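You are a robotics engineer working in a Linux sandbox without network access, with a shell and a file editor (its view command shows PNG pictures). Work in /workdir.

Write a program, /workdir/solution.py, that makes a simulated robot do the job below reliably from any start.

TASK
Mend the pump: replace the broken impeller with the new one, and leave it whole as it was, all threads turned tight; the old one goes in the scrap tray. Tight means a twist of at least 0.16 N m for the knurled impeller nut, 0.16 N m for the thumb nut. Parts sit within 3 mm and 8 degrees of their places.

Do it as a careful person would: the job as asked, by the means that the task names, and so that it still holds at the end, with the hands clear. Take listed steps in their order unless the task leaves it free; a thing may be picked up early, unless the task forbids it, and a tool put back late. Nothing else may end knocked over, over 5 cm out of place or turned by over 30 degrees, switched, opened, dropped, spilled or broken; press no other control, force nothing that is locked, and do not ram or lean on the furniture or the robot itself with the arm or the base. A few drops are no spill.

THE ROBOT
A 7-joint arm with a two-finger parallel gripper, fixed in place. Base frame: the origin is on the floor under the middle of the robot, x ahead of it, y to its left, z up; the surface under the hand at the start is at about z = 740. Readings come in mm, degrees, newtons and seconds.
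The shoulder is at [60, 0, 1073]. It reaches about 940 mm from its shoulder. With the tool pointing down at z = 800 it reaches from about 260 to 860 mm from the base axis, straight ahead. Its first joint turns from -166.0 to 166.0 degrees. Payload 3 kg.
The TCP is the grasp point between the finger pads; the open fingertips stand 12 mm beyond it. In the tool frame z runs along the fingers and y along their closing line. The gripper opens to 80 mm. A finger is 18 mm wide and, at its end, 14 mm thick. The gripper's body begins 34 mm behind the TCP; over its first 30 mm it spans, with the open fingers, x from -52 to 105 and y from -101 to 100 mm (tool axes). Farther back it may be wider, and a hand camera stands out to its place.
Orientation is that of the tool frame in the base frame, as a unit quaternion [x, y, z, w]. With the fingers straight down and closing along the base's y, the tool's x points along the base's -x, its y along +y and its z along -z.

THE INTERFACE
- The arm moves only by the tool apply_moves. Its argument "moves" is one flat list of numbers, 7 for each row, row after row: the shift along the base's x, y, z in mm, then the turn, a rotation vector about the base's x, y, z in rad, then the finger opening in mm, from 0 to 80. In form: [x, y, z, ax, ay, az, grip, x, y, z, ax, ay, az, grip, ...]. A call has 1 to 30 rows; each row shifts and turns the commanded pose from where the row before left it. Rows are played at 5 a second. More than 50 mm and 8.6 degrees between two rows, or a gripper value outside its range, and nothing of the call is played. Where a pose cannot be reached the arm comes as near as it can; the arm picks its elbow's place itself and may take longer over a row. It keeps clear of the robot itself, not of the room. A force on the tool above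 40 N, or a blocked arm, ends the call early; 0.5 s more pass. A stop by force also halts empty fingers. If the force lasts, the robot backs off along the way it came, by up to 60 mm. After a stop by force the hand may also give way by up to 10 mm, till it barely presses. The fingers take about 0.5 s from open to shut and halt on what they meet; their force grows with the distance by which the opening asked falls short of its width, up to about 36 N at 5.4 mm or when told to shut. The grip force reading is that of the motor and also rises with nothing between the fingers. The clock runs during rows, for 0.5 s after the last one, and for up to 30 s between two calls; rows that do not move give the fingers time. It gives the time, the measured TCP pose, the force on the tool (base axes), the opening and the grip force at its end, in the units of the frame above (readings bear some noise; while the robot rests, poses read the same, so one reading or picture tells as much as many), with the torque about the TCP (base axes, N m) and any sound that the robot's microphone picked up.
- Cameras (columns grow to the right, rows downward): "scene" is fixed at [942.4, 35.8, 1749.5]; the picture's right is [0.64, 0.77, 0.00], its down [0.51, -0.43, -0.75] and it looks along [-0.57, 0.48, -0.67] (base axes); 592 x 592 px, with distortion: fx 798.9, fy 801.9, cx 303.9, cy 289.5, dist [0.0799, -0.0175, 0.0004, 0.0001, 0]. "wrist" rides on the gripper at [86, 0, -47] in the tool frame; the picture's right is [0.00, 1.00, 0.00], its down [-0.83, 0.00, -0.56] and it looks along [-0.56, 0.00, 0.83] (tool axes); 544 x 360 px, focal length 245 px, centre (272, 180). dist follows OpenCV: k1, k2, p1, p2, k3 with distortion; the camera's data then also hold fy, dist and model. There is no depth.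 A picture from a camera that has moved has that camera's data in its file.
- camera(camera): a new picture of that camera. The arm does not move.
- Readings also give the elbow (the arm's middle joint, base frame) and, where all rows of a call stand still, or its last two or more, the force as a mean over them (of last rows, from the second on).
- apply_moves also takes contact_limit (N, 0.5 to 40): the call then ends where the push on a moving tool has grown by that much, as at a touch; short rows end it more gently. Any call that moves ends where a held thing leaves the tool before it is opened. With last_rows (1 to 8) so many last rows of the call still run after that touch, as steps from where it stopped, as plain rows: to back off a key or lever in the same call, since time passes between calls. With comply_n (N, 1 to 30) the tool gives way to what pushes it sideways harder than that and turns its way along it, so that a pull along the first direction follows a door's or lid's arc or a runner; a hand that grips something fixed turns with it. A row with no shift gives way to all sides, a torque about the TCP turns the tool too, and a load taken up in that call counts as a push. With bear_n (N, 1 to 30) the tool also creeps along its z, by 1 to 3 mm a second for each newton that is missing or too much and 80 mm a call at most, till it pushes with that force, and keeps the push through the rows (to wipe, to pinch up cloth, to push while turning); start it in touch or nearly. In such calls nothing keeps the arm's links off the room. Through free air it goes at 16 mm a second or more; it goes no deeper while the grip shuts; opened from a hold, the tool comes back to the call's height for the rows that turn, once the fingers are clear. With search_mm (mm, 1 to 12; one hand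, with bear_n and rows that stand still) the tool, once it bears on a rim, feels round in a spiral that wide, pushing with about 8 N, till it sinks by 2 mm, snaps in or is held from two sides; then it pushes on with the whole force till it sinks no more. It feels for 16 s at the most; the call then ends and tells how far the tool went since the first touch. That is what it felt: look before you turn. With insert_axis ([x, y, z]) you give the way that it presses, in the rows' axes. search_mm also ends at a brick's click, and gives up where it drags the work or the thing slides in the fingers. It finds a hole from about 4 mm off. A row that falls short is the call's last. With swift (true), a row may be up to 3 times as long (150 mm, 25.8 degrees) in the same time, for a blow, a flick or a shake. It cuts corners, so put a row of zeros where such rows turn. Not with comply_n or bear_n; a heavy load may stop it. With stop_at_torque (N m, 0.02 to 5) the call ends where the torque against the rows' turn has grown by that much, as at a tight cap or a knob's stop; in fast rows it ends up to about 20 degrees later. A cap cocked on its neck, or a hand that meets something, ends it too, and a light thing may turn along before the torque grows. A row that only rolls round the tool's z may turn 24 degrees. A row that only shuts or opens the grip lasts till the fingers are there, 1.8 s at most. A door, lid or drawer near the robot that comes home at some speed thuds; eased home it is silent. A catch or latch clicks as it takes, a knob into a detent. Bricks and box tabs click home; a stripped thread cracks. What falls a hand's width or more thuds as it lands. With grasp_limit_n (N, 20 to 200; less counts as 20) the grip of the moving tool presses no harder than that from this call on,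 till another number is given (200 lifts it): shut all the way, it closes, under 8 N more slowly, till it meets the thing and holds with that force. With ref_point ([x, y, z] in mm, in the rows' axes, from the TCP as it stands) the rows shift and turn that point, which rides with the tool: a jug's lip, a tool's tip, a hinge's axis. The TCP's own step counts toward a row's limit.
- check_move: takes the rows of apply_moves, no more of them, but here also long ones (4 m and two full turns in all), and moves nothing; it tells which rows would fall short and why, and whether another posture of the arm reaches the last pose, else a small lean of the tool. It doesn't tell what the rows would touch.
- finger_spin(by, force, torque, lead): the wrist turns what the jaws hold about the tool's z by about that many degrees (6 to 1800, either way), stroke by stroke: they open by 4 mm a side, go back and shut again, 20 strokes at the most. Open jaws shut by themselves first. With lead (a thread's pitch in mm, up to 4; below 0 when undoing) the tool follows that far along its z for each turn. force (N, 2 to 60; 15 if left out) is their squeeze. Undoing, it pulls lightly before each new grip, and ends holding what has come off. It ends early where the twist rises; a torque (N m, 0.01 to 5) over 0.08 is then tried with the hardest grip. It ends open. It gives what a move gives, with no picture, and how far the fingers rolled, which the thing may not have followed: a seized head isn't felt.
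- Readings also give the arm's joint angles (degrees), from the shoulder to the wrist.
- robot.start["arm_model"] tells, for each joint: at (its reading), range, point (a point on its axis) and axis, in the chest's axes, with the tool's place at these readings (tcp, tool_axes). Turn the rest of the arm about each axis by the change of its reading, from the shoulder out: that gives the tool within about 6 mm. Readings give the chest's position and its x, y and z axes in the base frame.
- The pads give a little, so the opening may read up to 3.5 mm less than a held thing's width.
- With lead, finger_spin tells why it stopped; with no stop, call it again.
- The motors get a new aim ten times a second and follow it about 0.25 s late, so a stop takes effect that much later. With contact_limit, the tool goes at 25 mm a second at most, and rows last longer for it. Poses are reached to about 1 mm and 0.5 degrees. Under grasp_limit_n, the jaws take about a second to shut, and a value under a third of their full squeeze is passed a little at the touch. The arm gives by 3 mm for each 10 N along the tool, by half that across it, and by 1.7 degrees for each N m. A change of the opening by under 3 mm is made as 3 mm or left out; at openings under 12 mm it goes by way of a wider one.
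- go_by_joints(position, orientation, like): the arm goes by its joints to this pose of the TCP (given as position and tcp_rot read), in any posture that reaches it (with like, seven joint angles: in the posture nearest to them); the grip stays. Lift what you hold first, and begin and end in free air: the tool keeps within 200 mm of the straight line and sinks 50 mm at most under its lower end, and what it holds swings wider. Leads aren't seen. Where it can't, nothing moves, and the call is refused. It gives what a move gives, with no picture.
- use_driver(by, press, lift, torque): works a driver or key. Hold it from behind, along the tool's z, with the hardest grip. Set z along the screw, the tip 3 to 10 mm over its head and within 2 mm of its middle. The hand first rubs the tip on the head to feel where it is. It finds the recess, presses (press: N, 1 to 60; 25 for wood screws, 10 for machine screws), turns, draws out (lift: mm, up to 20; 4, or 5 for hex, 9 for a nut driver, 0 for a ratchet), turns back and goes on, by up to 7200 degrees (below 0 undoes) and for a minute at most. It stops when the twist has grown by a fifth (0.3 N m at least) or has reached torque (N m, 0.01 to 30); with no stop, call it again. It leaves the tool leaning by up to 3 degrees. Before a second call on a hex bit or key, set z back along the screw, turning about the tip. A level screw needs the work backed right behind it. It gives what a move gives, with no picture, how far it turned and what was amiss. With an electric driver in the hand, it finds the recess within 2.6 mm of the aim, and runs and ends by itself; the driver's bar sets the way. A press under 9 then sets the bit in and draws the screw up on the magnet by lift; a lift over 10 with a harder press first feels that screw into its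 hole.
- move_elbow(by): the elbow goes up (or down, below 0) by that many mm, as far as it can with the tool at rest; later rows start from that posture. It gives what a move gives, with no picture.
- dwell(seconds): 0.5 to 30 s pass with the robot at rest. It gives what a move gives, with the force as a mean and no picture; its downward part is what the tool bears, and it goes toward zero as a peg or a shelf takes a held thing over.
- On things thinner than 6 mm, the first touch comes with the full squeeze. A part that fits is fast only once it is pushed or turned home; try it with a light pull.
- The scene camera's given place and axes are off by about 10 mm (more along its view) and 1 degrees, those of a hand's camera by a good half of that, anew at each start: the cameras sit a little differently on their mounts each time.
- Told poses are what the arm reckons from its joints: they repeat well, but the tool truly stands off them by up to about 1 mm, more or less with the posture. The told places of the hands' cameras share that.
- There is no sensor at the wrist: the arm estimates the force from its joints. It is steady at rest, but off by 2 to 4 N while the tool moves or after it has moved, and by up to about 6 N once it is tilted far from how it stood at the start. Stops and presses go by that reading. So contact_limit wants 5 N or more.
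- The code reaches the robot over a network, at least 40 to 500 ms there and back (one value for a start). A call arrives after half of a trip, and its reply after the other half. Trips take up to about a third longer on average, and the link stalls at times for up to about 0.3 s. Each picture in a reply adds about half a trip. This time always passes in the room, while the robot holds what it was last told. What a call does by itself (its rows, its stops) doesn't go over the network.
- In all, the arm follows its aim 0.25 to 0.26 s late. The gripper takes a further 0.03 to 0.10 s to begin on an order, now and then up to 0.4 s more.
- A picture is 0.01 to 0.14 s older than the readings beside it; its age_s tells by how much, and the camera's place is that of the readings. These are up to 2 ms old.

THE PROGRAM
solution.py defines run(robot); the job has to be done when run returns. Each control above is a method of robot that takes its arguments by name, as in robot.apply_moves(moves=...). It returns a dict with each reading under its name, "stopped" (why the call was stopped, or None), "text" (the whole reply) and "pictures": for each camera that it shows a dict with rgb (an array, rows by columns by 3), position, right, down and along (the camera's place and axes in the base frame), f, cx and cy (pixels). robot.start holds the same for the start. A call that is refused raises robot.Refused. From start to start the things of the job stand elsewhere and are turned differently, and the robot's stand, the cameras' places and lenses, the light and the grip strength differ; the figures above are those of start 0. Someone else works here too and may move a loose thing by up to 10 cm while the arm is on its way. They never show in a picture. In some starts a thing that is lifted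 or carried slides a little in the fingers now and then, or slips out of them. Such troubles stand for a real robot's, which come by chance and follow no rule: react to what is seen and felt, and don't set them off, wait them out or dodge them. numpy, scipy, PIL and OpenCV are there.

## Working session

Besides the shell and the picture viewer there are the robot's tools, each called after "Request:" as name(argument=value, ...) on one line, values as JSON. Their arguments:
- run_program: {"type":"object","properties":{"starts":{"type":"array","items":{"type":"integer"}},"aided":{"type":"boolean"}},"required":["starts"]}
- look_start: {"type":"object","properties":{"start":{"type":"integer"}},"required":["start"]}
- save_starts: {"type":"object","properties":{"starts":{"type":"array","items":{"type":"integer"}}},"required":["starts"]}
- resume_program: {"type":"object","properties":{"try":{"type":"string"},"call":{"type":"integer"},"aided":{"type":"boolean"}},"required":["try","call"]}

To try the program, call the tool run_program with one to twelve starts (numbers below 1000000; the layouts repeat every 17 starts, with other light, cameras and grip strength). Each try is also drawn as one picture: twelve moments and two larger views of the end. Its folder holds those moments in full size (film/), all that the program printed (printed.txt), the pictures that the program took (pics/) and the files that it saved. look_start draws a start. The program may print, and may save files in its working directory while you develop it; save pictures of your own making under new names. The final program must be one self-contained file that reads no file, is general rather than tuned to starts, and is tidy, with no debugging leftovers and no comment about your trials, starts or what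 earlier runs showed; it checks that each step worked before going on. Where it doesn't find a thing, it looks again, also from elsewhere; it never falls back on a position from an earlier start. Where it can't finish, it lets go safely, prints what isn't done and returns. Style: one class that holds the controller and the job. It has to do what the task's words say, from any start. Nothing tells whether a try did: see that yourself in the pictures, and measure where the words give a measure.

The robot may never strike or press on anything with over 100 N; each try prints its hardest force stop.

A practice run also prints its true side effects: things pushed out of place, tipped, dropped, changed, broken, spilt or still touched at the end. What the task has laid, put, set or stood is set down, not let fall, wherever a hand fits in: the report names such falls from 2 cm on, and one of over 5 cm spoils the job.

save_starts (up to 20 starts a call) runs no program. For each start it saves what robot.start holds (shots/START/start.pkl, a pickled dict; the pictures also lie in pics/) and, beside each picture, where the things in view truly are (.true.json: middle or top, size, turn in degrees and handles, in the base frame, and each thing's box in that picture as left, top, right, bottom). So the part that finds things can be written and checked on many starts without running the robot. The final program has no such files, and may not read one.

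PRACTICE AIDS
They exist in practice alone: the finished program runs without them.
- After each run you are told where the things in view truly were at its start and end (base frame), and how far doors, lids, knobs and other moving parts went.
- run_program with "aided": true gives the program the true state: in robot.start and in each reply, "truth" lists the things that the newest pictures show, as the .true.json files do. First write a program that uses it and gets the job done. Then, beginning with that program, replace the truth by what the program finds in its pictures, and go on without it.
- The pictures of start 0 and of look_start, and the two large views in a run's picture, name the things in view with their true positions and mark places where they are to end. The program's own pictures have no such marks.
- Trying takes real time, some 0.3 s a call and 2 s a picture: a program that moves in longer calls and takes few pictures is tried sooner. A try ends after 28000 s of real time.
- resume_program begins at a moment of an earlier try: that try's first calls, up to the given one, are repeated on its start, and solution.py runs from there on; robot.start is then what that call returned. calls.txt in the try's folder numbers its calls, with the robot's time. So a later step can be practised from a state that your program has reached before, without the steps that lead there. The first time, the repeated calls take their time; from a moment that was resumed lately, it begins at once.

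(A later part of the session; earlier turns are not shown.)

```bash
cd /workdir && ls && wc -l pump.py pump_v2.py dev.py drop.py && sed -n 1,420p pump.py
```

```text
base_dev.py
cases.py
dev.py
drop.py
ed.py
grid.py
lv.py
mk.sh
pics
pump.py
pump_v1.py
pump_v2.py
runs
sh.sh
shots
solution.py
start0
t1.py
t2.py
t3.py
t4.py
t5.py
t6.py
t7.py
tab.py
v
vis.py
x1.py
zoom.py
  1203 pump.py
  1116 pump_v2.py
   107 dev.py
    28 drop.py
  2454 total
"""Mends the pump: strips it, swaps the impeller and builds it up again.

Lengths are in mm and angles in degrees. A hand pose is [x, y, z, yaw, lean about x, lean about y].
The place of a part is the middle of its underside.
"""
from functools import partial
from itertools import combinations
from types import SimpleNamespace as Record

import cv2
import numpy as np
from scipy.ndimage import maximum_filter1d
from scipy.optimize import least_squares
from scipy.spatial.transform import Rotation

UP = np.array([0.0, 0.0, 1.0])
FINGERS_DOWN = Rotation.from_quat([0, 1, 0, 0])
TABLE = 740.0
CELL = 5.0
REACH = 695.0
CRUISE = 140.0
LOW = 49.0
STROKE = (-83.0, 107.0)
TIGHT = 0.25

PUMP_RADIUS = 64.0
PUMP_TOP = 113.0
STUD_ANGLES = np.radians([90, 210, 330])
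STUDS = 54.0 * np.c_[np.cos(STUD_ANGLES), np.sin(STUD_ANGLES), np.zeros(3)]
STUD_TIP = 109.5
SHAFT_TIP = 87.0
OUTLET = np.array([[28.0, 70.0, 55.0], [28.0, 78.0, 55.0], [28.0, 86.0, 55.0]])
BASE_CORNERS = np.array([[x * a, y * b, 6.0] for x in (-1, 1) for y in (-1, 1) for a, b in ((70, 55), (55, 70), (70, 70))])
TRAY_FLOOR = 4.0

# rings: the edges that a part shows, as (kind, radius, height, number of points, number of sides).
# face: a circle (radius, height) on which its colour shows. period: the turn after which it looks the same.
# hold: the height of the TCP over its underside. level, tip: the heights of its seat and of what it slips over.
THUMB_NUT = dict(
    rings=[('rim', 12.2, 13.8, 32, 0), ('mark', 4.95, 14.3, 24, 0), ('bore', 3.2, 14.1, 12, 0),
           ('rim', 12.1, 0.4, 32, 0), ('mark', 4.95, -0.3, 24, 0), ('bore', 3.2, -0.1, 12, 0)],
    colour='orange', face=(8.5, 14), radius=12.2, body=14, height=14, period=0,
    hold=14.5, width=24, opening=36, level=98, tip=STUD_TIP, lead=1.0)
KNURLED_NUT = dict(
    rings=[('rim', 11.05, 14, 32, 0), ('bore', 4.45, 14, 24, 0), ('rim', 11.15, 0.6, 32, 0), ('bore', 4.45, 0, 24, 0)],
    colour='grey', face=(8, 14), radius=11.1, body=14, height=14, period=0,
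    hold=14.2, width=22, opening=34, level=74, tip=SHAFT_TIP, lead=1.25)
CAGE = dict(
    rings=[('rim', 64, 27.8, 96, 0), ('rim', 63.8, 0, 96, 0), ('holes', 3.6, 28.2, 16, 0), ('mark', 16.9, 42.2, 40, 0)],
    colour='dark', face=(56, 28), radius=64, body=28, height=43, period=120,
    hold=42.5, width=33, opening=48, level=70, tip=STUD_TIP, lead=0)
PLATE = dict(
    rings=[('rim', 63.85, 3.7, 96, 0), ('rim', 63.5, 0, 96, 0), ('holes', 3.57, 4, 16, 0), ('mark', 20, 19, 40, 0),
           ('mark', 16.6, 18.5, 40, 0)],
    colour='grey', face=(56, 4), radius=64, body=4, height=19, period=120,
    hold=18.5, width=41, opening=55, level=66, tip=STUD_TIP, lead=0)
IMPELLER = dict(
    rings=[('rim', 38.6, 3, 64, 0), ('rim', 38.4, 0, 64, 0), ('mark', 11.1, 27, 32, 0), ('hole', 5.2, 27.2, 36, 6)],
    colour='brass', face=(31, 3), radius=38.6, body=15, height=27, period=60,
    hold=25.6, width=22.4, opening=36, level=47, tip=SHAFT_TIP, lead=0)
TRAY = dict(
    rings=[('rim', 62.5, 30, 64, 4), ('rim', 62.5, 0, 64, 4)],
    colour='red', face=(52, 30), radius=86, body=30, height=30, period=90, hold=30, level=0)


class PumpRepair:
    """The arm's controller, the seeing and the job."""

    def __init__(self, robot):
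        self.robot = robot
        self.arm = robot.start['arm_model']
        self.chest = np.array(robot.start['chest position'], float)
        self.shoulder = self.chest + self.arm['point'][0]
        self.grip = 80.0
        self.held = None
        self.read(robot.start)
        origin, axes = self.told_camera(robot.start['pictures']['wrist'])
        to_tool = self.turn_of(self.pose).inv()
        self.lens = Record(origin=to_tool.apply(origin - self.pose[:3]), axes=to_tool.apply(axes))
        self.mount = np.zeros(6)
        self.table = TABLE
        self.tint = np.zeros(2)
        self.pump, self.pump_yaw = None, 0.0
        span = np.arange(-600, 1200, CELL)
        self.cells = np.dstack(np.meshgrid(span, span))
        self.free = np.zeros(self.cells.shape[:2], bool)
        self.wall = self.brink = None
        self.nuts = [self.new_part(f'thumb nut {k + 1}', THUMB_NUT) for k in range(3)]
        self.cage = self.new_part('strainer cage', CAGE)
        self.plate = self.new_part('suction plate', PLATE)
        self.knurled = self.new_part('impeller nut', KNURLED_NUT)
        self.old = self.new_part('broken impeller', dict(IMPELLER, colour='dark'))
        self.new = self.new_part('new impeller', IMPELLER)
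        self.tray = self.new_part('scrap tray', TRAY)
        self.things = [*self.nuts, self.cage, self.plate, self.knurled, self.old, self.new, self.tray]

    def new_part(self, name, kind):
        model = self.outline(kind['rings'])
        return Record(name=name, model=model, plain=model[model[:, 9] == 0], place=None, yaw=0.0, spot=None,
                      seat=None, rise=0.0, untouched=True, **kind)

    # ---- Geometry

    @staticmethod
    def about_z(angle):
        return Rotation.from_euler('z', angle, degrees=True)

    @staticmethod
    def nearest(angle, to, period=360.0):
        return angle + period * np.round((to - angle) / period)

    @staticmethod
    def apart(a, b):
        return np.linalg.norm(np.asarray(a)[..., :2] - np.asarray(b)[..., :2], axis=-1)

    @staticmethod
    def circle(radius, z, count=12):
        angle = np.arange(count) * 2 * np.pi / count
        return np.c_[radius * np.cos(angle), radius * np.sin(angle), np.full(count, z)]

    @staticmethod
    def raised(pose, by):
        return pose + [0, 0, by, 0, 0, 0]

    def bearing(self, place):
        return np.degrees(np.arctan2(place[..., 1] - self.shoulder[1], place[..., 0] - self.shoulder[0]))

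    def turn_of(self, pose):
        return Rotation.from_rotvec(np.radians([pose[4], pose[5], 0])) * self.about_z(pose[3]) * FINGERS_DOWN

    def hand(self, place, yaw, pitch=0.0, roll=0.0, back=0.0):
        """The pose at a place, or so far back from it that the camera comes nearer over it."""
        heading = self.about_z(yaw)
        return np.r_[place + heading.apply([back, 0, 0]), yaw, heading.apply([roll, pitch, 0])[:2]]

    def stretch(self, pose):
        """The distance from the shoulder to the wrist."""
        along = self.turn_of(pose).apply(UP)
        arm = pose[:3] - 207 * along - self.shoulder
        return np.hypot(arm @ along, np.linalg.norm(np.cross(arm, along)) - 88)

    def within_reach(self, pose):
        inward = -self.about_z(self.bearing(pose)).apply([5, 0, 0])
        for _ in range(80):
            if self.stretch(pose) < REACH:
                break
            pose = pose + [*inward, 0, 0, 0]
        return pose

    # ---- The arm

    def read(self, reply, aim=None):
        """Takes in the readings, and keeps track of the commanded pose."""
        self.reply = reply
        self.force = np.array(reply['force'], float)
        self.width = reply['gripper_width']
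        place, rot = np.array(reply['position'], float), Rotation.from_quat(reply['tcp_rot'])
        fingers = rot.apply(UP)
        axis = np.cross(-UP, fingers)
        lean = axis / max(np.linalg.norm(axis), 1e-9) * np.arctan2(np.linalg.norm(axis), -fingers[2])
        yaw = np.degrees((Rotation.from_rotvec(-lean) * rot * FINGERS_DOWN.inv()).as_rotvec()[2])
        self.pose = np.r_[place, self.nearest(yaw, self.bearing(place) - reply['joint angles'][6]), np.degrees(lean[:2])]
        self.short = any('out of reach' in key for key in reply)
        if aim is None or reply.get('stopped') or self.short:
            self.aim = self.pose.copy()
        else:
            self.aim = aim + (0.3 if np.linalg.norm(self.force) < 4 else 0) * (self.pose - aim)
        if self.held and self.width < self.held.width - 8:
            part, self.held = self.held, None
            part.place = np.array([*place[:2], self.table])
            raise RuntimeError(f'the {part.name} slipped out of the fingers')

    def play(self, poses, grip=None, **options):
        """Plays one row for each pose; tells whether all of them ran."""
        self.grip = self.grip if grip is None else grip
        rows, last = [], self.aim
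        for pose in poses:
            rows += [*(pose - last)[:3], *(self.turn_of(pose) * self.turn_of(last).inv()).as_rotvec(), self.grip]
            last = pose
        reply = self.robot.apply_moves(moves=[float(value) for value in rows], **options)
        self.read(reply, None if 'bear_n' in options else last)
        return not reply['stopped'] and not self.short

    def path(self, start, goal, step=40.0, turn=8.0):
        change = goal - start
        count = np.ceil(max(1, np.linalg.norm(change[:3]) / step, np.linalg.norm(change[3:]) / turn - 1e-3))
        return [start + change * (k + 1) / count for k in range(int(count))]

    def glide(self, goal, step=40.0, **options):
        return self.follow(self.path(self.aim, goal, step), **options)

    def follow(self, poses, **options):
        return all(self.play(poses[k:k + 30], **options) for k in range(0, len(poses), 30))

    def move(self, goal, step=40.0):
        if not self.glide(goal, step):
            raise RuntimeError('the hand was held up on its way')

    def settle(self, goal):
        """Moves to a pose and works off what the joints' friction leaves."""
        self.move(goal, 15)
        for _ in range(4):
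            error = goal - self.pose
            if np.abs(error[:2]).max() < 0.35 and abs(error[2]) < 0.6 and np.abs(error[3:]).max() < 0.35:
                break
            self.play([self.aim + 0.7 * np.clip(error, -3, 3)])

    def lower(self, z, limit=6.0, step=1.5):
        """Goes down to a height, or till the hand feels something; tells whether it got there."""
        return self.glide(self.raised(self.aim, z - self.aim[2]), step, contact_limit=limit)

    def jaws(self, opening):
        if opening:
            self.held = None
        self.play([self.aim], opening)

    def rise(self):
        """Brings the empty hand to the height at which it clears the pump."""
        if self.aim[2] < self.table + CRUISE - 2:
            self.move(self.raised(self.aim, self.table + CRUISE - self.aim[2]), 25)

    def travel(self, goal):
        """Goes up, across and down; a load goes gently, and no higher than what stands in its way calls for."""
        if np.abs(goal - self.aim)[[0, 1, 3, 4, 5]].max() <= 3:
            corners = [self.aim, goal]
        elif self.held:
            corners = np.array([self.aim] + self.path(self.aim, goal, 24))
            corners[:, 2] = maximum_filter1d([self.least_height(pose) for pose in corners], 3)
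            corners[:, 2] = np.maximum(corners[:, 2], min(self.aim[2], goal[2]))
            corners = [self.aim, *corners, goal]
        else:
            corners = [self.aim, *(self.raised(end, max(0, self.table + CRUISE - end[2])) for end in (self.aim, goal)), goal]
        poses = [pose for start, end in zip(corners, corners[1:]) if np.abs(end - start).max() > 0.5
                 for pose in self.path(start, end, 25 if self.held else 35)]
        if not self.follow(poses):
            raise RuntimeError('the hand was held up on its way')

    def least_height(self, pose):
        """How high the hand has to be at a pose for itself and its load to pass over everything."""
        part = self.held
        rim = self.turn_of(pose).apply(part.offset) + self.circle(part.radius, -part.radius * abs(np.sin(np.radians(part.pitch))), 24)
        for height in np.arange(LOW, PUMP_TOP + 15, 5):
            pose = self.raised(pose, self.table + height - rim[0, 2] - pose[2])
            if min(self.clearance(pose, part), self.gap(pose[:3] + rim, part)) > 9:
                break
        return pose[2]

    def raise_elbow(self):
        """Brings an elbow that has drifted sideways back over the line to the hand."""
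        sideways = self.about_z(self.bearing(self.pose)).apply([0, 1, 0])
        if abs((self.reply['elbow'] - self.shoulder) @ sideways) > 70:
            self.read(self.robot.move_elbow(by=60))

    def by_joints(self, angles):
        place, rot = np.array(self.arm['tcp'], float), Rotation.from_matrix(np.array(self.arm['tool_axes']).T)
        for point, axis, at, angle in reversed(list(zip(self.arm['point'], self.arm['axis'], self.arm['at'], angles))):
            turn = Rotation.from_rotvec(np.array(axis) / np.linalg.norm(axis) * np.radians(angle - at))
            place, rot = turn.apply(place - point) + point, turn * rot
        try:
            self.read(self.robot.go_by_joints(position=(place + self.chest).tolist(), orientation=rot.as_quat().tolist(),
                                              like=[float(angle) for angle in angles]))
        except self.robot.Refused:
            return False
        return True

    def take_posture(self, bearing):
        """Brings the elbow up, by way of an upright arm where the robot's own mast is in the way."""
        ready = np.array([bearing, 0, 0, 110, 0, 70, 0.0])
        if self.by_joints(ready):
            return
        now = np.array(self.reply['joint angles'], float)
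        for goal in (now + [40, 0, 0, 0, 0, 0, 0], [now[0] + 40, -20, now[2], 20, 0, 20, now[6]],
                     [bearing - 20, -20, 0, 20, 0, 20, 48], ready):
            start = np.array(self.reply['joint angles'], float)
            count = int(np.ceil(np.abs(goal - start).max() / 45))
            arrived = [self.by_joints(start + (goal - start) * (k + 1) / count) for k in range(count)]
        if not all(arrived[-1:]):
            raise RuntimeError('the arm found no way to its working posture')

    # ---- Pictures

    @staticmethod
    def told_camera(picture):
        return np.array(picture['position'], float), np.array([picture['right'], picture['down'], picture['along']], float)

    def view_of(self, picture):
        rgb = np.asarray(picture['rgb'], np.uint8)
        hue, saturation, value = cv2.split(cv2.cvtColor(cv2.GaussianBlur(rgb, (0, 0), 0.8).astype(np.float32) / 255,
                                                        cv2.COLOR_RGB2HSV))
        soft = cv2.GaussianBlur(np.log(rgb.astype(np.float32) + 5), (0, 0), 1.5)
        view = Record(told=self.told_camera(picture), focal=np.array([picture['f'], picture.get('fy', picture['f'])]),
                      middle=np.array([picture['cx'], picture['cy']]), hue=(hue + 180) % 360 - 180, saturation=saturation,
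                      value=value, chroma=soft[..., 1:2] - soft[..., ::2],
                      log=cv2.GaussianBlur(np.log(rgb.astype(np.float32) + 20), (0, 0), 0.8))
        view.origin, view.axes = view.told
        return view

    def look(self):
        """A picture from the hand at rest, with the hand's pose and a mask of what the fingers leave in sight."""
        before = self.pose[:3]
        for _ in range(3):
            view = self.view_of(self.robot.camera(camera='wrist')['pictures']['wrist'])
            view.rot = Rotation.from_matrix(view.told[1].T @ self.lens.axes)
            view.tcp = view.told[0] - view.rot.apply(self.lens.origin)
            if self.apart(view.tcp, before) < 0.6:
                break
            before = view.tcp
        self.remount(view, self.mount)
        view.sight = np.zeros_like(view.value)
        view.sight[3:-3, 3:-3] = 1
        for side in (-1, 1):
            for piece in (((12.5, 0, 15), (-12, 0, 19)), ((-10, 0, 19), (-34, 6, 45))):
                corners = np.array([[x, side * (self.width / 2 + y), z] for z, *ys in piece for y in ys for x in (-10, 10)])
                pixels = self.project(view, view.tcp + view.rot.apply(corners))
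                cv2.fillConvexPoly(view.sight, cv2.convexHull(np.round(pixels).astype(np.int32)), 0)
        return view

    @staticmethod
    def remount(view, mount):
        """Corrects the told camera by a shift and a turn (in 0.01 rad) in its own axes."""
        origin, axes = view.told
        view.origin = origin + mount[:3] @ axes
        view.axes = Rotation.from_rotvec(mount[3:] / 100).as_matrix() @ axes

    @staticmethod
    def project(view, points):
        local = (points - view.origin) @ view.axes.T
        return local[..., :2] / np.maximum(local[..., 2:], 1e-2) * view.focal + view.middle

    @staticmethod
    def on_plane(view, pixels, z):
        ray = (pixels - view.middle) / view.focal @ view.axes[:2] + view.axes[2]
        return view.origin + ray * (z - view.origin[2]) / np.minimum(ray[..., 2:], -1e-3)

    @staticmethod
    def sample(image, pixels):
        flat = np.clip(pixels, -9, 9999).reshape(-1, 2).astype(np.float32)
        grid = np.resize(flat, (len(flat) // 1024 + 1, 1024, 2))
        values = cv2.remap(np.asarray(image, np.float32), grid, None, cv2.INTER_LINEAR, borderMode=cv2.BORDER_REPLICATE)
        return values.reshape(-1, *image.shape[2:])[:len(flat)].reshape((*pixels.shape[:-1], *image.shape[2:]))

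    def mask(self, view, colour):
        hues = {'red': (-15, 9), 'orange': (11, 28), 'brass': (27, 62)}
        if colour in hues:
            return (view.hue > hues[colour][0]) & (view.hue < hues[colour][1]) & (view.saturation > 0.33)
        bare = np.linalg.norm(view.chroma - self.tint, axis=-1) < 0.055
        usual = np.median(view.value[bare]) if bare.any() else 0.5
        if colour == 'dark':
            return (view.value < 0.8 * usual) & ((view.saturation < 0.45) | (view.value < 0.25 * usual))
        if colour == 'grey':
            return (view.saturation < 0.33) & (view.value > np.where(bare, 1.2, 0.7) * usual)
        return bare & (view.value > 0.45 * usual)

    # ---- Edge models

    @staticmethod
    def outline(rings):
        """Rows of: point, outward normal, the side it is seen from, whether it bounds a wall, dark inside, keyed."""
        rows = []
        for kind, radius, z, count, sides in rings:
            angle = (np.arange(count) + 0.5) * 2 * np.pi / count
            facing = np.round(angle * sides / (2 * np.pi)) * 2 * np.pi / sides if sides else angle
            ring = (radius / np.cos(angle - facing))[:, None] * np.c_[np.cos(angle), np.sin(angle), 0 * angle] + z * UP
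            flags = [np.sign(z - 1), kind == 'rim', kind in ('bore', 'hole', 'holes'), kind == 'holes' or sides > 0]
            for centre in STUDS if kind == 'holes' else [0]:
                rows.append(np.c_[ring + centre, np.cos(facing), np.sin(facing), 0 * angle, np.tile(flags, (count, 1))])
        return np.vstack(rows)

    def edges(self, view, model, place, turn):
        """Where a model's edge points lie in a picture, their normals there, and each one's share of those in sight."""
        turn = np.swapaxes(turn, -1, -2)
        points = np.asarray(place)[..., None, :] + model[:, :3] @ turn
        outward = model[:, 3:6] @ turn
        pixels = self.project(view, points)
        along = self.project(view, points + 0.1 * np.cross(UP, model[:, 3:6]) @ turn) - pixels
        sight = view.origin - points
        above = (sight * turn[..., 2:, :]).sum(-1)
        normal = along[..., ::-1] * [-1, 1] * np.sign(above)[..., None] / (np.linalg.norm(along, axis=-1)[..., None] + 1e-9)
        slant = 0.1 * np.linalg.norm(sight, axis=-1)
        facing = (above * model[:, 6] > slant) | ((model[:, 7] > 0) & ((sight * outward).sum(-1) > slant))
        seen = facing & (self.sample(view.sight, pixels) > 0.9)
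        return pixels, normal, seen / np.maximum(seen.sum(-1), 0.5 * facing.sum(-1) + 1)[..., None]

    @staticmethod
    def contrast(step, dark):
        return np.where(dark > 0, step.mean(-1), np.sqrt((step ** 2).mean(-1)))

    def match(self, view, model, places, rot):
        """How well the picture's edges agree with the model at each of many places, with one turn or one for each."""
        turns = np.broadcast_to(rot.as_matrix(), (len(places), 3, 3))
        scores = []
        for k in range(0, len(places), 1000):
            pixels, normal, share = self.edges(view, model, places[k:k + 1000], turns[k:k + 1000])
            across, along = (self.sample(view.log, pixels + way) - self.sample(view.log, pixels - way)
                             for way in (1.3 * normal, 1.3 * normal[..., ::-1] * [-1, 1]))
            strength = np.maximum(self.contrast(across, model[:, 8]) - np.sqrt((along ** 2).mean(-1)), 0)
            scores.append((strength / (strength + 0.08) * share).sum(-1))
        return np.concatenate(scores)

    def trace(self, view, model, place, rot, reach):
        """The picture's edges next to the model's: their pixels, normals, weights and shares."""
        pixels, normal, share = self.edges(view, model, place, rot.as_matrix())
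        index, offsets = np.arange(len(model)), np.arange(-reach - 0.75, reach + 0.76, 0.25)
        profile = np.exp(self.sample(view.log, pixels[:, None] + offsets[:, None] * normal[:, None]))
        step = (profile[:, 4:] - profile[:, :-4]) / profile.mean((1, 2))[:, None, None]
        strength, offsets = self.contrast(step, model[:, 8:9]), offsets[3:-3]
        peak = (strength[:, 1:-1] >= strength[:, :-2]) & (strength[:, 1:-1] >= strength[:, 2:])
        best = np.argmax(peak * strength[:, 1:-1] * np.exp(-0.5 * (offsets / reach) ** 2), 1)
        a, b, c = (strength[index, best + k] for k in range(3))
        shift = offsets[best] + 0.25 * np.clip(0.5 * (a - c) / np.minimum(a - 2 * b + c, -1e-6), -1, 1)
        weight = (share > 0) * peak[index, best] * np.clip(b / 0.08, 0, 1) * (b > 0.02)
        return pixels + shift[:, None] * normal, normal, weight, share

    def fit(self, views, model, pose_of, spread):
        """Fits the parameters of pose_of to the edges; gives them and the share of edges found in the better pictures."""
        spread = np.asarray(spread, float)
        x = np.zeros(len(spread))

        def miss(x):
            place, rot = pose_of(x)
```

```bash
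cd /workdir && sed -n 420,820p pump.py
```

```text
            place, rot = pose_of(x)
            points = place + rot.apply(model[:, :3])
            return (([self.project(view, points) for view in views] - found) * normal).sum(-1).ravel()

        for reach in (4, 2.5, 1.5, 1.5):
            found, normal, weight, share = map(np.array, zip(*(self.trace(view, model, *pose_of(x), reach) for view in views)))
            for _ in range(3):
                error = miss(x)
                slope = np.array([miss(x + 0.01 * unit) - error for unit in np.eye(len(x))]).T / 0.01
                trust = slope.T * weight.ravel() / (1 + (error / (0.35 * reach)) ** 2) ** 2
                x = x - np.linalg.solve(trust @ slope + np.diag(spread ** -2), trust @ error + x / spread ** 2)
        return x, self.better((weight * share * (np.abs(miss(x)) < 0.9).reshape(weight.shape)).sum(1))

    @staticmethod
    def better(scores):
        """The mean over several pictures but the worst, in which the thing may be hidden."""
        return np.sort(scores, axis=0)[min(1, len(scores) - 1):].mean(0)

    def refine(self, view, part, place, yaw, spread):
        """Fits an upright part from a place near its own; gives place, yaw and quality."""
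        x, quality = self.fit([view], part.model, lambda x: (place + x[:3], self.about_z(yaw + x[3])), [*spread, 1e-2])
        place = place + x[:3]
        if part.period:
            keyed = part.model[part.model[:, 9] > 0]
            yaws = yaw + np.arange(-part.period / 2, part.period / 2, 1.0)
            yaw = max(yaws, key=lambda turn: self.match(view, keyed, place[None], self.about_z(turn))[0])
            x, quality = self.fit([view], part.model, lambda x: (place + x[:3], self.about_z(yaw + x[3])), [*spread, 3])
            place, yaw = place + x[:3], yaw + x[3]
        return place, yaw, quality

    def search(self, view, part, around, radius, allowed=None):
        """The best fit of an upright part on the level of a place, within a radius of it."""
        step = 1.5 * (view.origin[2] - around[2]) / view.focal[0]
        span = np.arange(-radius, radius + step, step)
        places = around + np.stack(np.meshgrid(span, span, [0]), -1).reshape(-1, 3)
        places = places[self.apart(places, around) <= radius]
        if allowed:
            places = places[allowed(places)]
        shown = self.sample(self.mask(view, part.colour) * view.sight, self.project(view, places[:, None] + self.circle(*part.face)))
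        share = shown.mean(1)
        places = places[share >= max(0.5, share.max(initial=0) - 0.25)]
        best = around, part.yaw, 0.0
        if len(places):
            yaws = part.yaw + (np.arange(-44, 45, 4) if part is self.tray else np.zeros(1))
            scores = np.array([self.match(view, part.model[::2], places, self.about_z(yaw)) for yaw in yaws])
            for _ in range(3):
                turn, index = np.unravel_index(scores.argmax(), scores.shape)
                if scores[turn, index] > 0:
                    best = max(best, self.refine(view, part, places[index], yaws[turn], [3, 3, 0.1]), key=lambda fit: fit[2])
                    scores[:, self.apart(places, places[index]) < 4 * step] = 0
        return best

    @staticmethod
    def along(axes):
        """The least turns that bring an upright part's axis onto these."""
        x, y, z = np.moveaxis(axes, -1, 0)
        return Rotation.from_quat(np.stack([-y, x, 0 * x, z + np.linalg.norm(axes, axis=-1) + 1e-9], -1))

    def likeness(self, views, masks, part, guesses, sharp):
        """Scores guesses [middle, axis]: the part's colour within and not around it, and, if sharp, its edges."""
        rots = self.along(guesses[:, 3:])
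        places = guesses[:, :3] - guesses[:, 3:] * part.height / 2
        radius, top = part.face
        rings = np.vstack([self.circle(radius, top), self.circle(0.75 * radius, top / 2), self.circle(1.1 * part.radius + 4, top / 2)])
        points = places[:, None] + rings @ np.swapaxes(rots.as_matrix(), 1, 2)
        scores = []
        for view, mask in zip(views, masks):
            shown = self.sample(mask, self.project(view, points))
            scores.append(shown[:, :24].mean(1) - shown[:, 24:].mean(1))
            if sharp:
                scores[-1] += 4 * self.match(view, part.plain[::2], places, rots)
        sunk = np.minimum(points[:, :12, 2].min(1), places[:, 2] + guesses[:, 5] * part.height) < self.table - 3
        buried = self.gaps(guesses[:, None, :3], part).min(-1) < -5
        return self.better(scores) - 5 * (sunk | buried)

    def scan(self, views, part, around, radius):
        """The place and axis of a part that may lie anyhow, and the fit's quality: a random search that narrows in."""
        random = np.random.default_rng(0)
        mirroring = 0.5 if part.colour == 'grey' else 0
        masks = [np.maximum(self.mask(view, part.colour), mirroring * self.mask(view, 'table')) for view in views]
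        masks = [cv2.GaussianBlur(mask * view.sight, (0, 0), 1.5) for mask, view in zip(masks, views)]

        def scatter(near, shift, lean):
            scale = np.repeat([shift, lean], 3) * np.repeat(random.uniform(0.1, 1, (*near.shape[:-1], 2)) ** 2, 3, -1)
            guesses = near + random.normal(size=near.shape) * scale
            guesses[..., 3:] /= np.linalg.norm(guesses[..., 3:], axis=-1, keepdims=True)
            if part.period != 60:
                guesses[..., 3:] *= np.sign(guesses[..., 5:] + 0.1)
            return guesses

        def leaders(guesses, count, sharp):
            scores, chosen = self.likeness(views, masks, part, guesses, sharp), []
            for _ in range(count):
                chosen.append(guesses[scores.argmax()])
                scores[np.linalg.norm((guesses - chosen[-1]) * np.repeat([3 / part.radius, 2], 3), axis=1) < 1] = -9
            return np.array(chosen)

        def climb(best, shift, lean, tries, sharp):
            guesses = scatter(np.repeat(best[:, None], tries, 1), shift, lean)
            guesses[:, 0] = best
            scores = self.likeness(views, masks, part, guesses.reshape(-1, 6), sharp).reshape(-1, tries)
            return guesses[np.arange(len(best)), scores.argmax(1)]

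        def settle(leader):
            def pose_of(x):
                rot = self.along(leader[3:]) * Rotation.from_rotvec(np.radians([x[3], x[4], 0]))
                return leader[:3] + x[:3] - rot.apply(UP) * part.height / 2, rot

            x, quality = self.fit(views, part.plain, pose_of, [4, 4, 4, 10, 10])
            place, rot = pose_of(x)
            colour = self.likeness(views, masks, part, np.r_[leader[:3] + x[:3], rot.apply(UP)][None], False)[0]
            return quality + 0.3 * colour + 0.12 * (rot.apply(UP)[2] > -0.2), place, rot.apply(UP), quality, colour

        middles = [*around[:2], self.table] + random.uniform([-radius, -radius, 5], [radius, radius, 135], (100000, 3))
        best = leaders(scatter(np.c_[middles, np.tile(UP, (len(middles), 1))], 0, 5), 80, False)
        for _ in range(3):
            best = climb(best, 0.5 * part.radius, 0.8, 120, False)
        best = leaders(best, 24, False)
        for count in (16, 16, 10, 10, 10, 6):
            best = leaders(climb(best, 6, 40 / part.radius, 7000 // len(best), True), count, True)
        return sorted(map(settle, best), key=lambda fit: -fit[0])

    # ---- The pump and the table

    def nut_triangle(self, view, distortion=None):
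        """The pump's middle and yaw from three orange blobs that lie as its thumb nuts do, or None."""
        _, _, stats, centres = cv2.connectedComponentsWithStats(self.mask(view, 'orange').astype(np.uint8))
        pixels = centres[1:][stats[1:, cv2.CC_STAT_AREA] > 25]
        if len(pixels) < 3:
            return None
        if distortion is not None:
            matrix = np.array([[view.focal[0], 0, view.middle[0]], [0, view.focal[1], view.middle[1]], [0, 0, 1]])
            pixels = cv2.undistortPoints(pixels[:, None], matrix, np.array(distortion, float), P=matrix)[:, 0]
        points = self.on_plane(view, pixels, self.table + PUMP_TOP - 6)
        trios = points[list(combinations(range(len(points)), 3))]
        errors = np.abs(self.apart(trios, np.roll(trios, 1, 1)) - self.apart(STUDS[0], STUDS[1])).max(1)
        middles = trios.mean(1)
        cage = self.sample(view.value, self.project(view, middles[:, None] + self.circle(35, -8))).mean(1)
        errors[(cage > 0.75 * np.median(view.value)) | (self.apart(middles, self.shoulder) > 900)] = np.inf
        if errors.min() > 14:
            return None
        corners, middle = trios[errors.argmin()], middles[errors.argmin()]
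        spokes = (corners - middle) @ [1, 1j, 0]
        return np.array([*middle[:2], self.table]), np.degrees(np.angle((spokes ** 3).sum())) / 3 - 90

    def overview(self, place, side, height=290.0):
        self.travel(self.within_reach(self.hand(np.array([*place[:2], self.table + height]), self.bearing(place) + side)))
        return self.look()

    def spot_pump(self):
        """Finds the pump roughly: in the room's picture, else by looking over the table from the hand."""
        picture = self.robot.camera(camera='scene')['pictures']['scene']
        seen = self.nut_triangle(self.view_of(picture), picture.get('dist'))
        self.take_posture(min(self.bearing(seen[0] if seen else self.pose), 100))
        sweep = [self.shoulder + self.about_z(bearing).apply([560, 0, 0]) for bearing in (90, 60, 30, 0, -30, -60)]
        for place in ([seen[0]] if seen else []) + sweep:
            seen = self.nut_triangle(self.overview(place, 0, 330))
            if seen:
                self.pump, self.pump_yaw = seen
                return
        raise RuntimeError('the pump is not in sight')

    def calibrate(self, views, radius):
        """Solves for the pump's pose and the hand camera's true mounting, from the thumb nuts seen from all sides."""
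        nut = self.nuts[0]
        top = nut.height * UP

        def seats(x):
            return self.pump + x[6:9] + nut.level * UP + self.about_z(self.pump_yaw + x[9]).apply(STUDS)

        def errors(x):
            for view in views:
                self.remount(view, x[:6])
            tops = seats(x) + top
            return np.r_[np.ravel([self.project(view, tops[k]) - pixel for view, k, pixel in sightings]), x[:3] / 20, x[3:6] / 4]

        x, sightings = np.r_[self.mount, np.zeros(4)], []
        for view in views:
            self.remount(view, self.mount)
            for k, seat in enumerate(seats(x)):
                place, _, quality = self.refine(view, nut, self.search(view, nut, seat, radius)[0], 0, [3, 3, 3])
                if quality > 0.5:
                    sightings.append((view, k, self.project(view, place + top)))
        if len(sightings) < 1.5 * len(views):
            raise RuntimeError('the thumb nuts are not seen well enough')
        x = least_squares(errors, x, loss='soft_l1', f_scale=0.5).x
        if np.median(np.abs(errors(x))) > 0.7:
            raise RuntimeError('the views of the pump disagree')
        self.mount, self.pump, self.pump_yaw = x[:6], self.pump + x[6:9], self.pump_yaw + x[9]
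        self.table = self.pump[2]

    def seen_at(self, views, layer, points):
        """The values of one layer of the pictures at those of the points that are in sight."""
        pixels = [self.project(view, points) for view in views]
        return np.concatenate([self.sample(getattr(view, layer), at)[self.sample(view.sight, at) > 0.9]
                               for view, at in zip(views, pixels)])

    def chart(self, view):
        """Enters what a picture shows of the bare table in the map."""
        pixels = self.project(view, np.dstack([self.cells, np.full(self.free.shape, self.table)]))
        slope = self.apart(self.cells, view.origin) / (view.origin[2] - self.table)
        seen = (self.sample(view.sight, pixels) > 0.9) & (slope < 2.2)
        bare = seen & (self.sample(self.mask(view, 'table'), pixels) > 0.5)
        self.free = np.where(seen & (slope < 0.6), bare, self.free | bare)

    def on_map(self, layer, points):
        return self.sample(layer, (points[..., :2] - self.cells[0, 0]) / CELL)

    @staticmethod
    def room_in(area):
        return CELL * cv2.distanceTransform(area.astype(np.uint8), cv2.DIST_L2, 5)

    def chart_walls(self):
        """Maps the distance to the table's front edge, and to every wide area behind it that isn't bare table."""
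        behind = np.any([self.on_map(self.free, self.cells * share) > 0.9 for share in np.arange(0.4, 1, 0.03)], 0)
        tall = self.room_in(self.room_in(behind & ~self.free) < 90) < 95
        self.wall, self.brink = self.room_in(~tall) - self.room_in(tall), self.room_in(behind)

    def survey(self):
        """Measures the pump, maps the table, finds the new impeller and the tray, and plans where the parts will lie."""
        self.spot_pump()
        high = [self.overview(self.pump, side) for side in (-90, 0, 90, 180)]
        self.calibrate(high, 40)
        near = []
        for height, side, roll in ((175, 144, 0), (175, 48, 0), (190, 20, 20), (190, 20, -20), (175, -48, 0)):
            self.move(self.within_reach(self.hand(self.pump + height * UP, self.bearing(self.pump) + side, roll=roll)))
            near.append(self.look())
        for radius in (20, 4):
            self.calibrate(high + near, radius)
        self.pump_yaw = min(self.pump_yaw + np.array([0, 120, -120]), key=lambda yaw: np.mean(
            self.seen_at(high, 'chroma', self.pump + self.about_z(yaw).apply(BASE_CORNERS))[:, 1]))
        self.tint = np.median(self.seen_at(high, 'chroma', self.pump + self.circle(150, 0, 90)), 0)
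        for view in high:
            self.chart(view)
        self.chart_walls()
        for part, middle in zip(self.things[:-1], [*self.about_z(self.pump_yaw).apply(STUDS), *np.zeros((5, 3))]):
            part.seat = self.pump + middle + part.level * UP
            part.yaw = self.pump_yaw
            part.place = None if part is self.new else part.seat
        for thing in (self.new, self.tray):
            if not any(self.sight(view, thing, self.pump, 480) for view in high):
                thing.place = self.pump
                self.locate(thing)
        for part in (self.cage, self.plate, *self.nuts, self.knurled):
            self.choose_spot(part)

    def choose_spot(self, part):
        """Picks a place for a part: roomy, handy, well in from the table's edge and clear of the robot's mast."""
        room = self.room_in(cv2.medianBlur(self.free.astype(np.uint8), 3))
        for other in self.things:
            for place in (other.place, other.spot):
                if other is not part and place is not None:
                    room = np.minimum(room, self.apart(self.cells, place) - other.radius)
        room -= max(part.radius, 25)
        way, reach, bearing = self.apart(self.cells, self.pump), self.apart(self.cells, self.shoulder), self.bearing(self.cells)
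        cost = self.apart(self.cells, part.seat) + sum(weight * np.maximum(excess, 0) for weight, excess in (
            (6, 38 - room), (3, 170 + part.radius / 2 - way), (2, 150 - self.wall), (2, 160 - part.radius - self.brink),
            (8, bearing - 108), (2, reach - 690), (2, 440 - reach)))
        cost[(room < 15) | (way < 150) | (reach < 370) | (reach > 750) | (bearing > 118)] = np.inf
        if not np.isfinite(cost.min()):
            raise RuntimeError(f'there is no room for the {part.name}')
        part.spot = np.array([*self.cells[np.unravel_index(cost.argmin(), cost.shape)], self.table])

    def check_spot(self, part):
        """Looks whether the place meant for a part is still bare, and picks another if it isn't."""
        for _ in range(4):
            self.travel(self.within_reach(self.hand(part.spot + 200 * UP, self.bearing(part.spot), back=10)))
            self.chart(self.look())
            if self.free[self.apart(self.cells, part.spot) < part.radius + 10].mean() > 0.97:
                return
            self.choose_spot(part)

    # ---- Finding things

    def sight(self, view, thing, around, radius):
        """Looks in a picture for a thing that stands on the table, and notes its place."""
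        def allowed(places):
            clear = (self.apart(places, self.pump) > PUMP_RADIUS + thing.radius) & (self.on_map(self.wall, places) > 0)
            for other in self.things:
                if other is not thing and other.place is not None and other.colour == thing.colour:
                    clear &= self.apart(places, other.place) > other.radius
            return clear

        place, yaw, quality = self.search(view, thing, np.array([*around[:2], self.table]), radius, allowed)
        if quality > 0.55:
            thing.place, thing.yaw = place, yaw
        return quality > 0.55

    def locate(self, thing):
        """Looks for a thing round its last place, from several sides and then from higher up."""
        last = thing.place
        for height, radius in ((200, 150), (320, 450)):
            for side in (0, 90, 180, -90):
                if self.sight(self.overview(last, side, height), thing, last, radius):
                    return
        raise RuntimeError(f'the {thing.name} is not in sight')

    def viewpoint(self, part, pose):
        """A pose over a grip from which the part is seen nearly from above."""
        pose = self.raised(pose, 75)
        back = pose + [*self.about_z(pose[3]).apply([min(45, 78 - part.radius), 0, 0]), 0, 0, 0]
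        return self.within_reach(back if self.clearance(back, part) > 10 else pose)

    def seat_hand(self, part):
        """The hand's yaw at a seat: for keyed parts, with the camera between two studs."""
        bearing = self.bearing(part.seat)
        return self.nearest(self.pump_yaw + 90, bearing + 20, 120) if part.period else bearing + 12

    def on_seat(self, part):
        """Looks, from up to three sides, whether a part sits on its studs or shaft, and notes how far over its seat."""
        model, rot = part.model[part.model[:, 9] == 0], self.about_z(self.pump_yaw)
        first = self.seat_hand(part)
        for yaw in (first, first + 120, first - 120):
            pose = self.hand(part.seat + part.hold * UP, yaw)
            if not -112 < yaw - self.bearing(pose) < 200:
                continue
            self.travel(self.viewpoint(part, pose) if part.period else self.raised(pose, 75))
            view = self.look()
            rises = [0] if part.untouched else np.arange(-2, 25, 0.5)
            places = part.seat + self.about_z(yaw).apply([[0, y, z] for y in np.arange(-2, 2.1, 0.5) for z in rises])
            place = places[self.match(view, model, places, rot).argmax()]
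            shift, quality = self.fit([view], model, lambda x: (place + self.about_z(yaw).apply(x), rot),
                                      [1, 1, 0.3] if part.untouched else [0.3, 1, 2])
            place = place + self.about_z(yaw).apply(shift)
            shown = self.sample(self.mask(view, part.colour), self.project(view, place + self.circle(*part.face))).mean()
            if quality > 0.55 and shown > 0.4 and self.apart(place, part.seat) < 3:
                if part.untouched and part is not self.old:
                    part.seat = np.array([*place[:2], part.seat[2]])
                part.place, part.yaw, part.rise = place, self.pump_yaw, 0.0 if part.untouched else place[2] - part.seat[2]
                return True
        return part.untouched

    # ---- Gripping and carrying

    def gaps(self, points, part):
        """The gaps between a set of points and each thing but the part that is being handled, taken as upright posts."""
        turn = self.about_z(self.pump_yaw)
        posts = [(*self.pump, PUMP_RADIUS, PUMP_TOP if self.held else 60), (*self.pump, 5, SHAFT_TIP)]
        posts += [(*self.pump + stud, 5, STUD_TIP) for stud in turn.apply(STUDS)]
        posts += [(*self.pump + point, 15, 7) for point in turn.apply(OUTLET)]
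        for other in self.things:
            if other is not part and other.place is not None and not (other is self.tray and part is self.old):
                posts += [(*other.place, other.radius, other.body), (*other.place, min(other.radius, 20), other.height)]
        posts = np.array(posts)
        points = points[..., None, :]
        gaps = np.maximum(self.apart(points, posts) - posts[:, 3], points[..., 2] - posts[:, 2] - posts[:, 4])
        wall = self.on_map(self.wall, points) + 0.45 * (points[..., 2] - self.table)
        return np.concatenate([gaps, wall], -1).min(-2)

    def clearance(self, pose, part):
        """The room that the hand has at a pose."""
        body = [[x, y, z] for x in (-52, -13, 26, 65, 105) for y in np.linspace(-101, 101, 9) for z in (-34, -110)]
        fingers = [[x, side * (part.opening / 2 + y), z] for x in (-9, 9) for side in (-1, 1) for y, z in ((14, 12), (28, -25))]
        points = pose[:3] + self.turn_of(pose).apply(body + fingers)
        return min(self.gap(points, part), points[:len(body), 2].min() - self.table)

    def best_hand(self, part, pose_of, liked, step, pitches):
        """Of the yaws in steps from the liked one, and of the pitches, the pair that is in reach, clear and least turned."""
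        def merit(choice):
            pose = pose_of(*choice)
            if not -112 < choice[0] - self.bearing(pose) < 200:
                return -np.inf
            return (min(self.clearance(pose, part), 20) - 3 * max(0, self.stretch(pose) - REACH)
                    - 0.6 * abs(choice[1] - pitches[0]) - 0.01 * abs(choice[0] - liked))

        return max(((yaw, pitch) for yaw in liked + np.arange(-720, 721, step) for pitch in pitches), key=merit)

    def plan_grip(self, part):
        """Pitch and pose for gripping a loose part: if it can be, so that the part goes straight onto the pump."""
        def pose_of(yaw, pitch):
            return self.hand(part.place + (part.hold + 0.14 * abs(pitch)) * UP, yaw, pitch)

        liked = self.bearing(part.seat) + STROKE[1] if part.lead else self.seat_hand(part)
        for step in (360, 60) if part.period else (15,):
            fitting = self.nearest(liked + part.yaw - self.pump_yaw, liked, step)
            yaw, _ = self.best_hand(part, pose_of, fitting, step, [0])
            pose = pose_of(yaw, 0)
            if -112 < yaw - self.bearing(pose) < 200 and self.clearance(pose, part) > 6 and self.stretch(pose) < REACH:
                return 0, pose
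        yaw, pitch = self.best_hand(part, pose_of, liked, 15, [0, -8, 8, -15, 15, -21, 22, 30])
        return pitch, pose_of(yaw, pitch)

    def reach_down(self, part, pose):
        """Brings the open fingers round a part, feeling for anything in their way."""
        self.grip = part.opening
        over = self.raised(pose, part.height + 18 - part.hold)
        self.move(self.raised(pose, max(self.aim[2], over[2]) - pose[2]))
        self.move(over)
        for _ in range(3):
            if self.lower(pose[2] + 1, 8, 5) or self.pose[2] < pose[2] + 3:
                self.settle(pose)
                return
            self.move(self.raised(pose, self.pose[2] + 3 - pose[2]))
        raise RuntimeError(f'something is in the way of the fingers at the {part.name}')

    def grasp(self, part, pitch=0.0):
        """Shuts the fingers on a part at its known place, and notes how it lies in them."""
        self.jaws(0)
        if abs(self.width - part.width) > 4:
            self.jaws(part.opening + 10)
            raise RuntimeError(f'the fingers missed the {part.name}')
```

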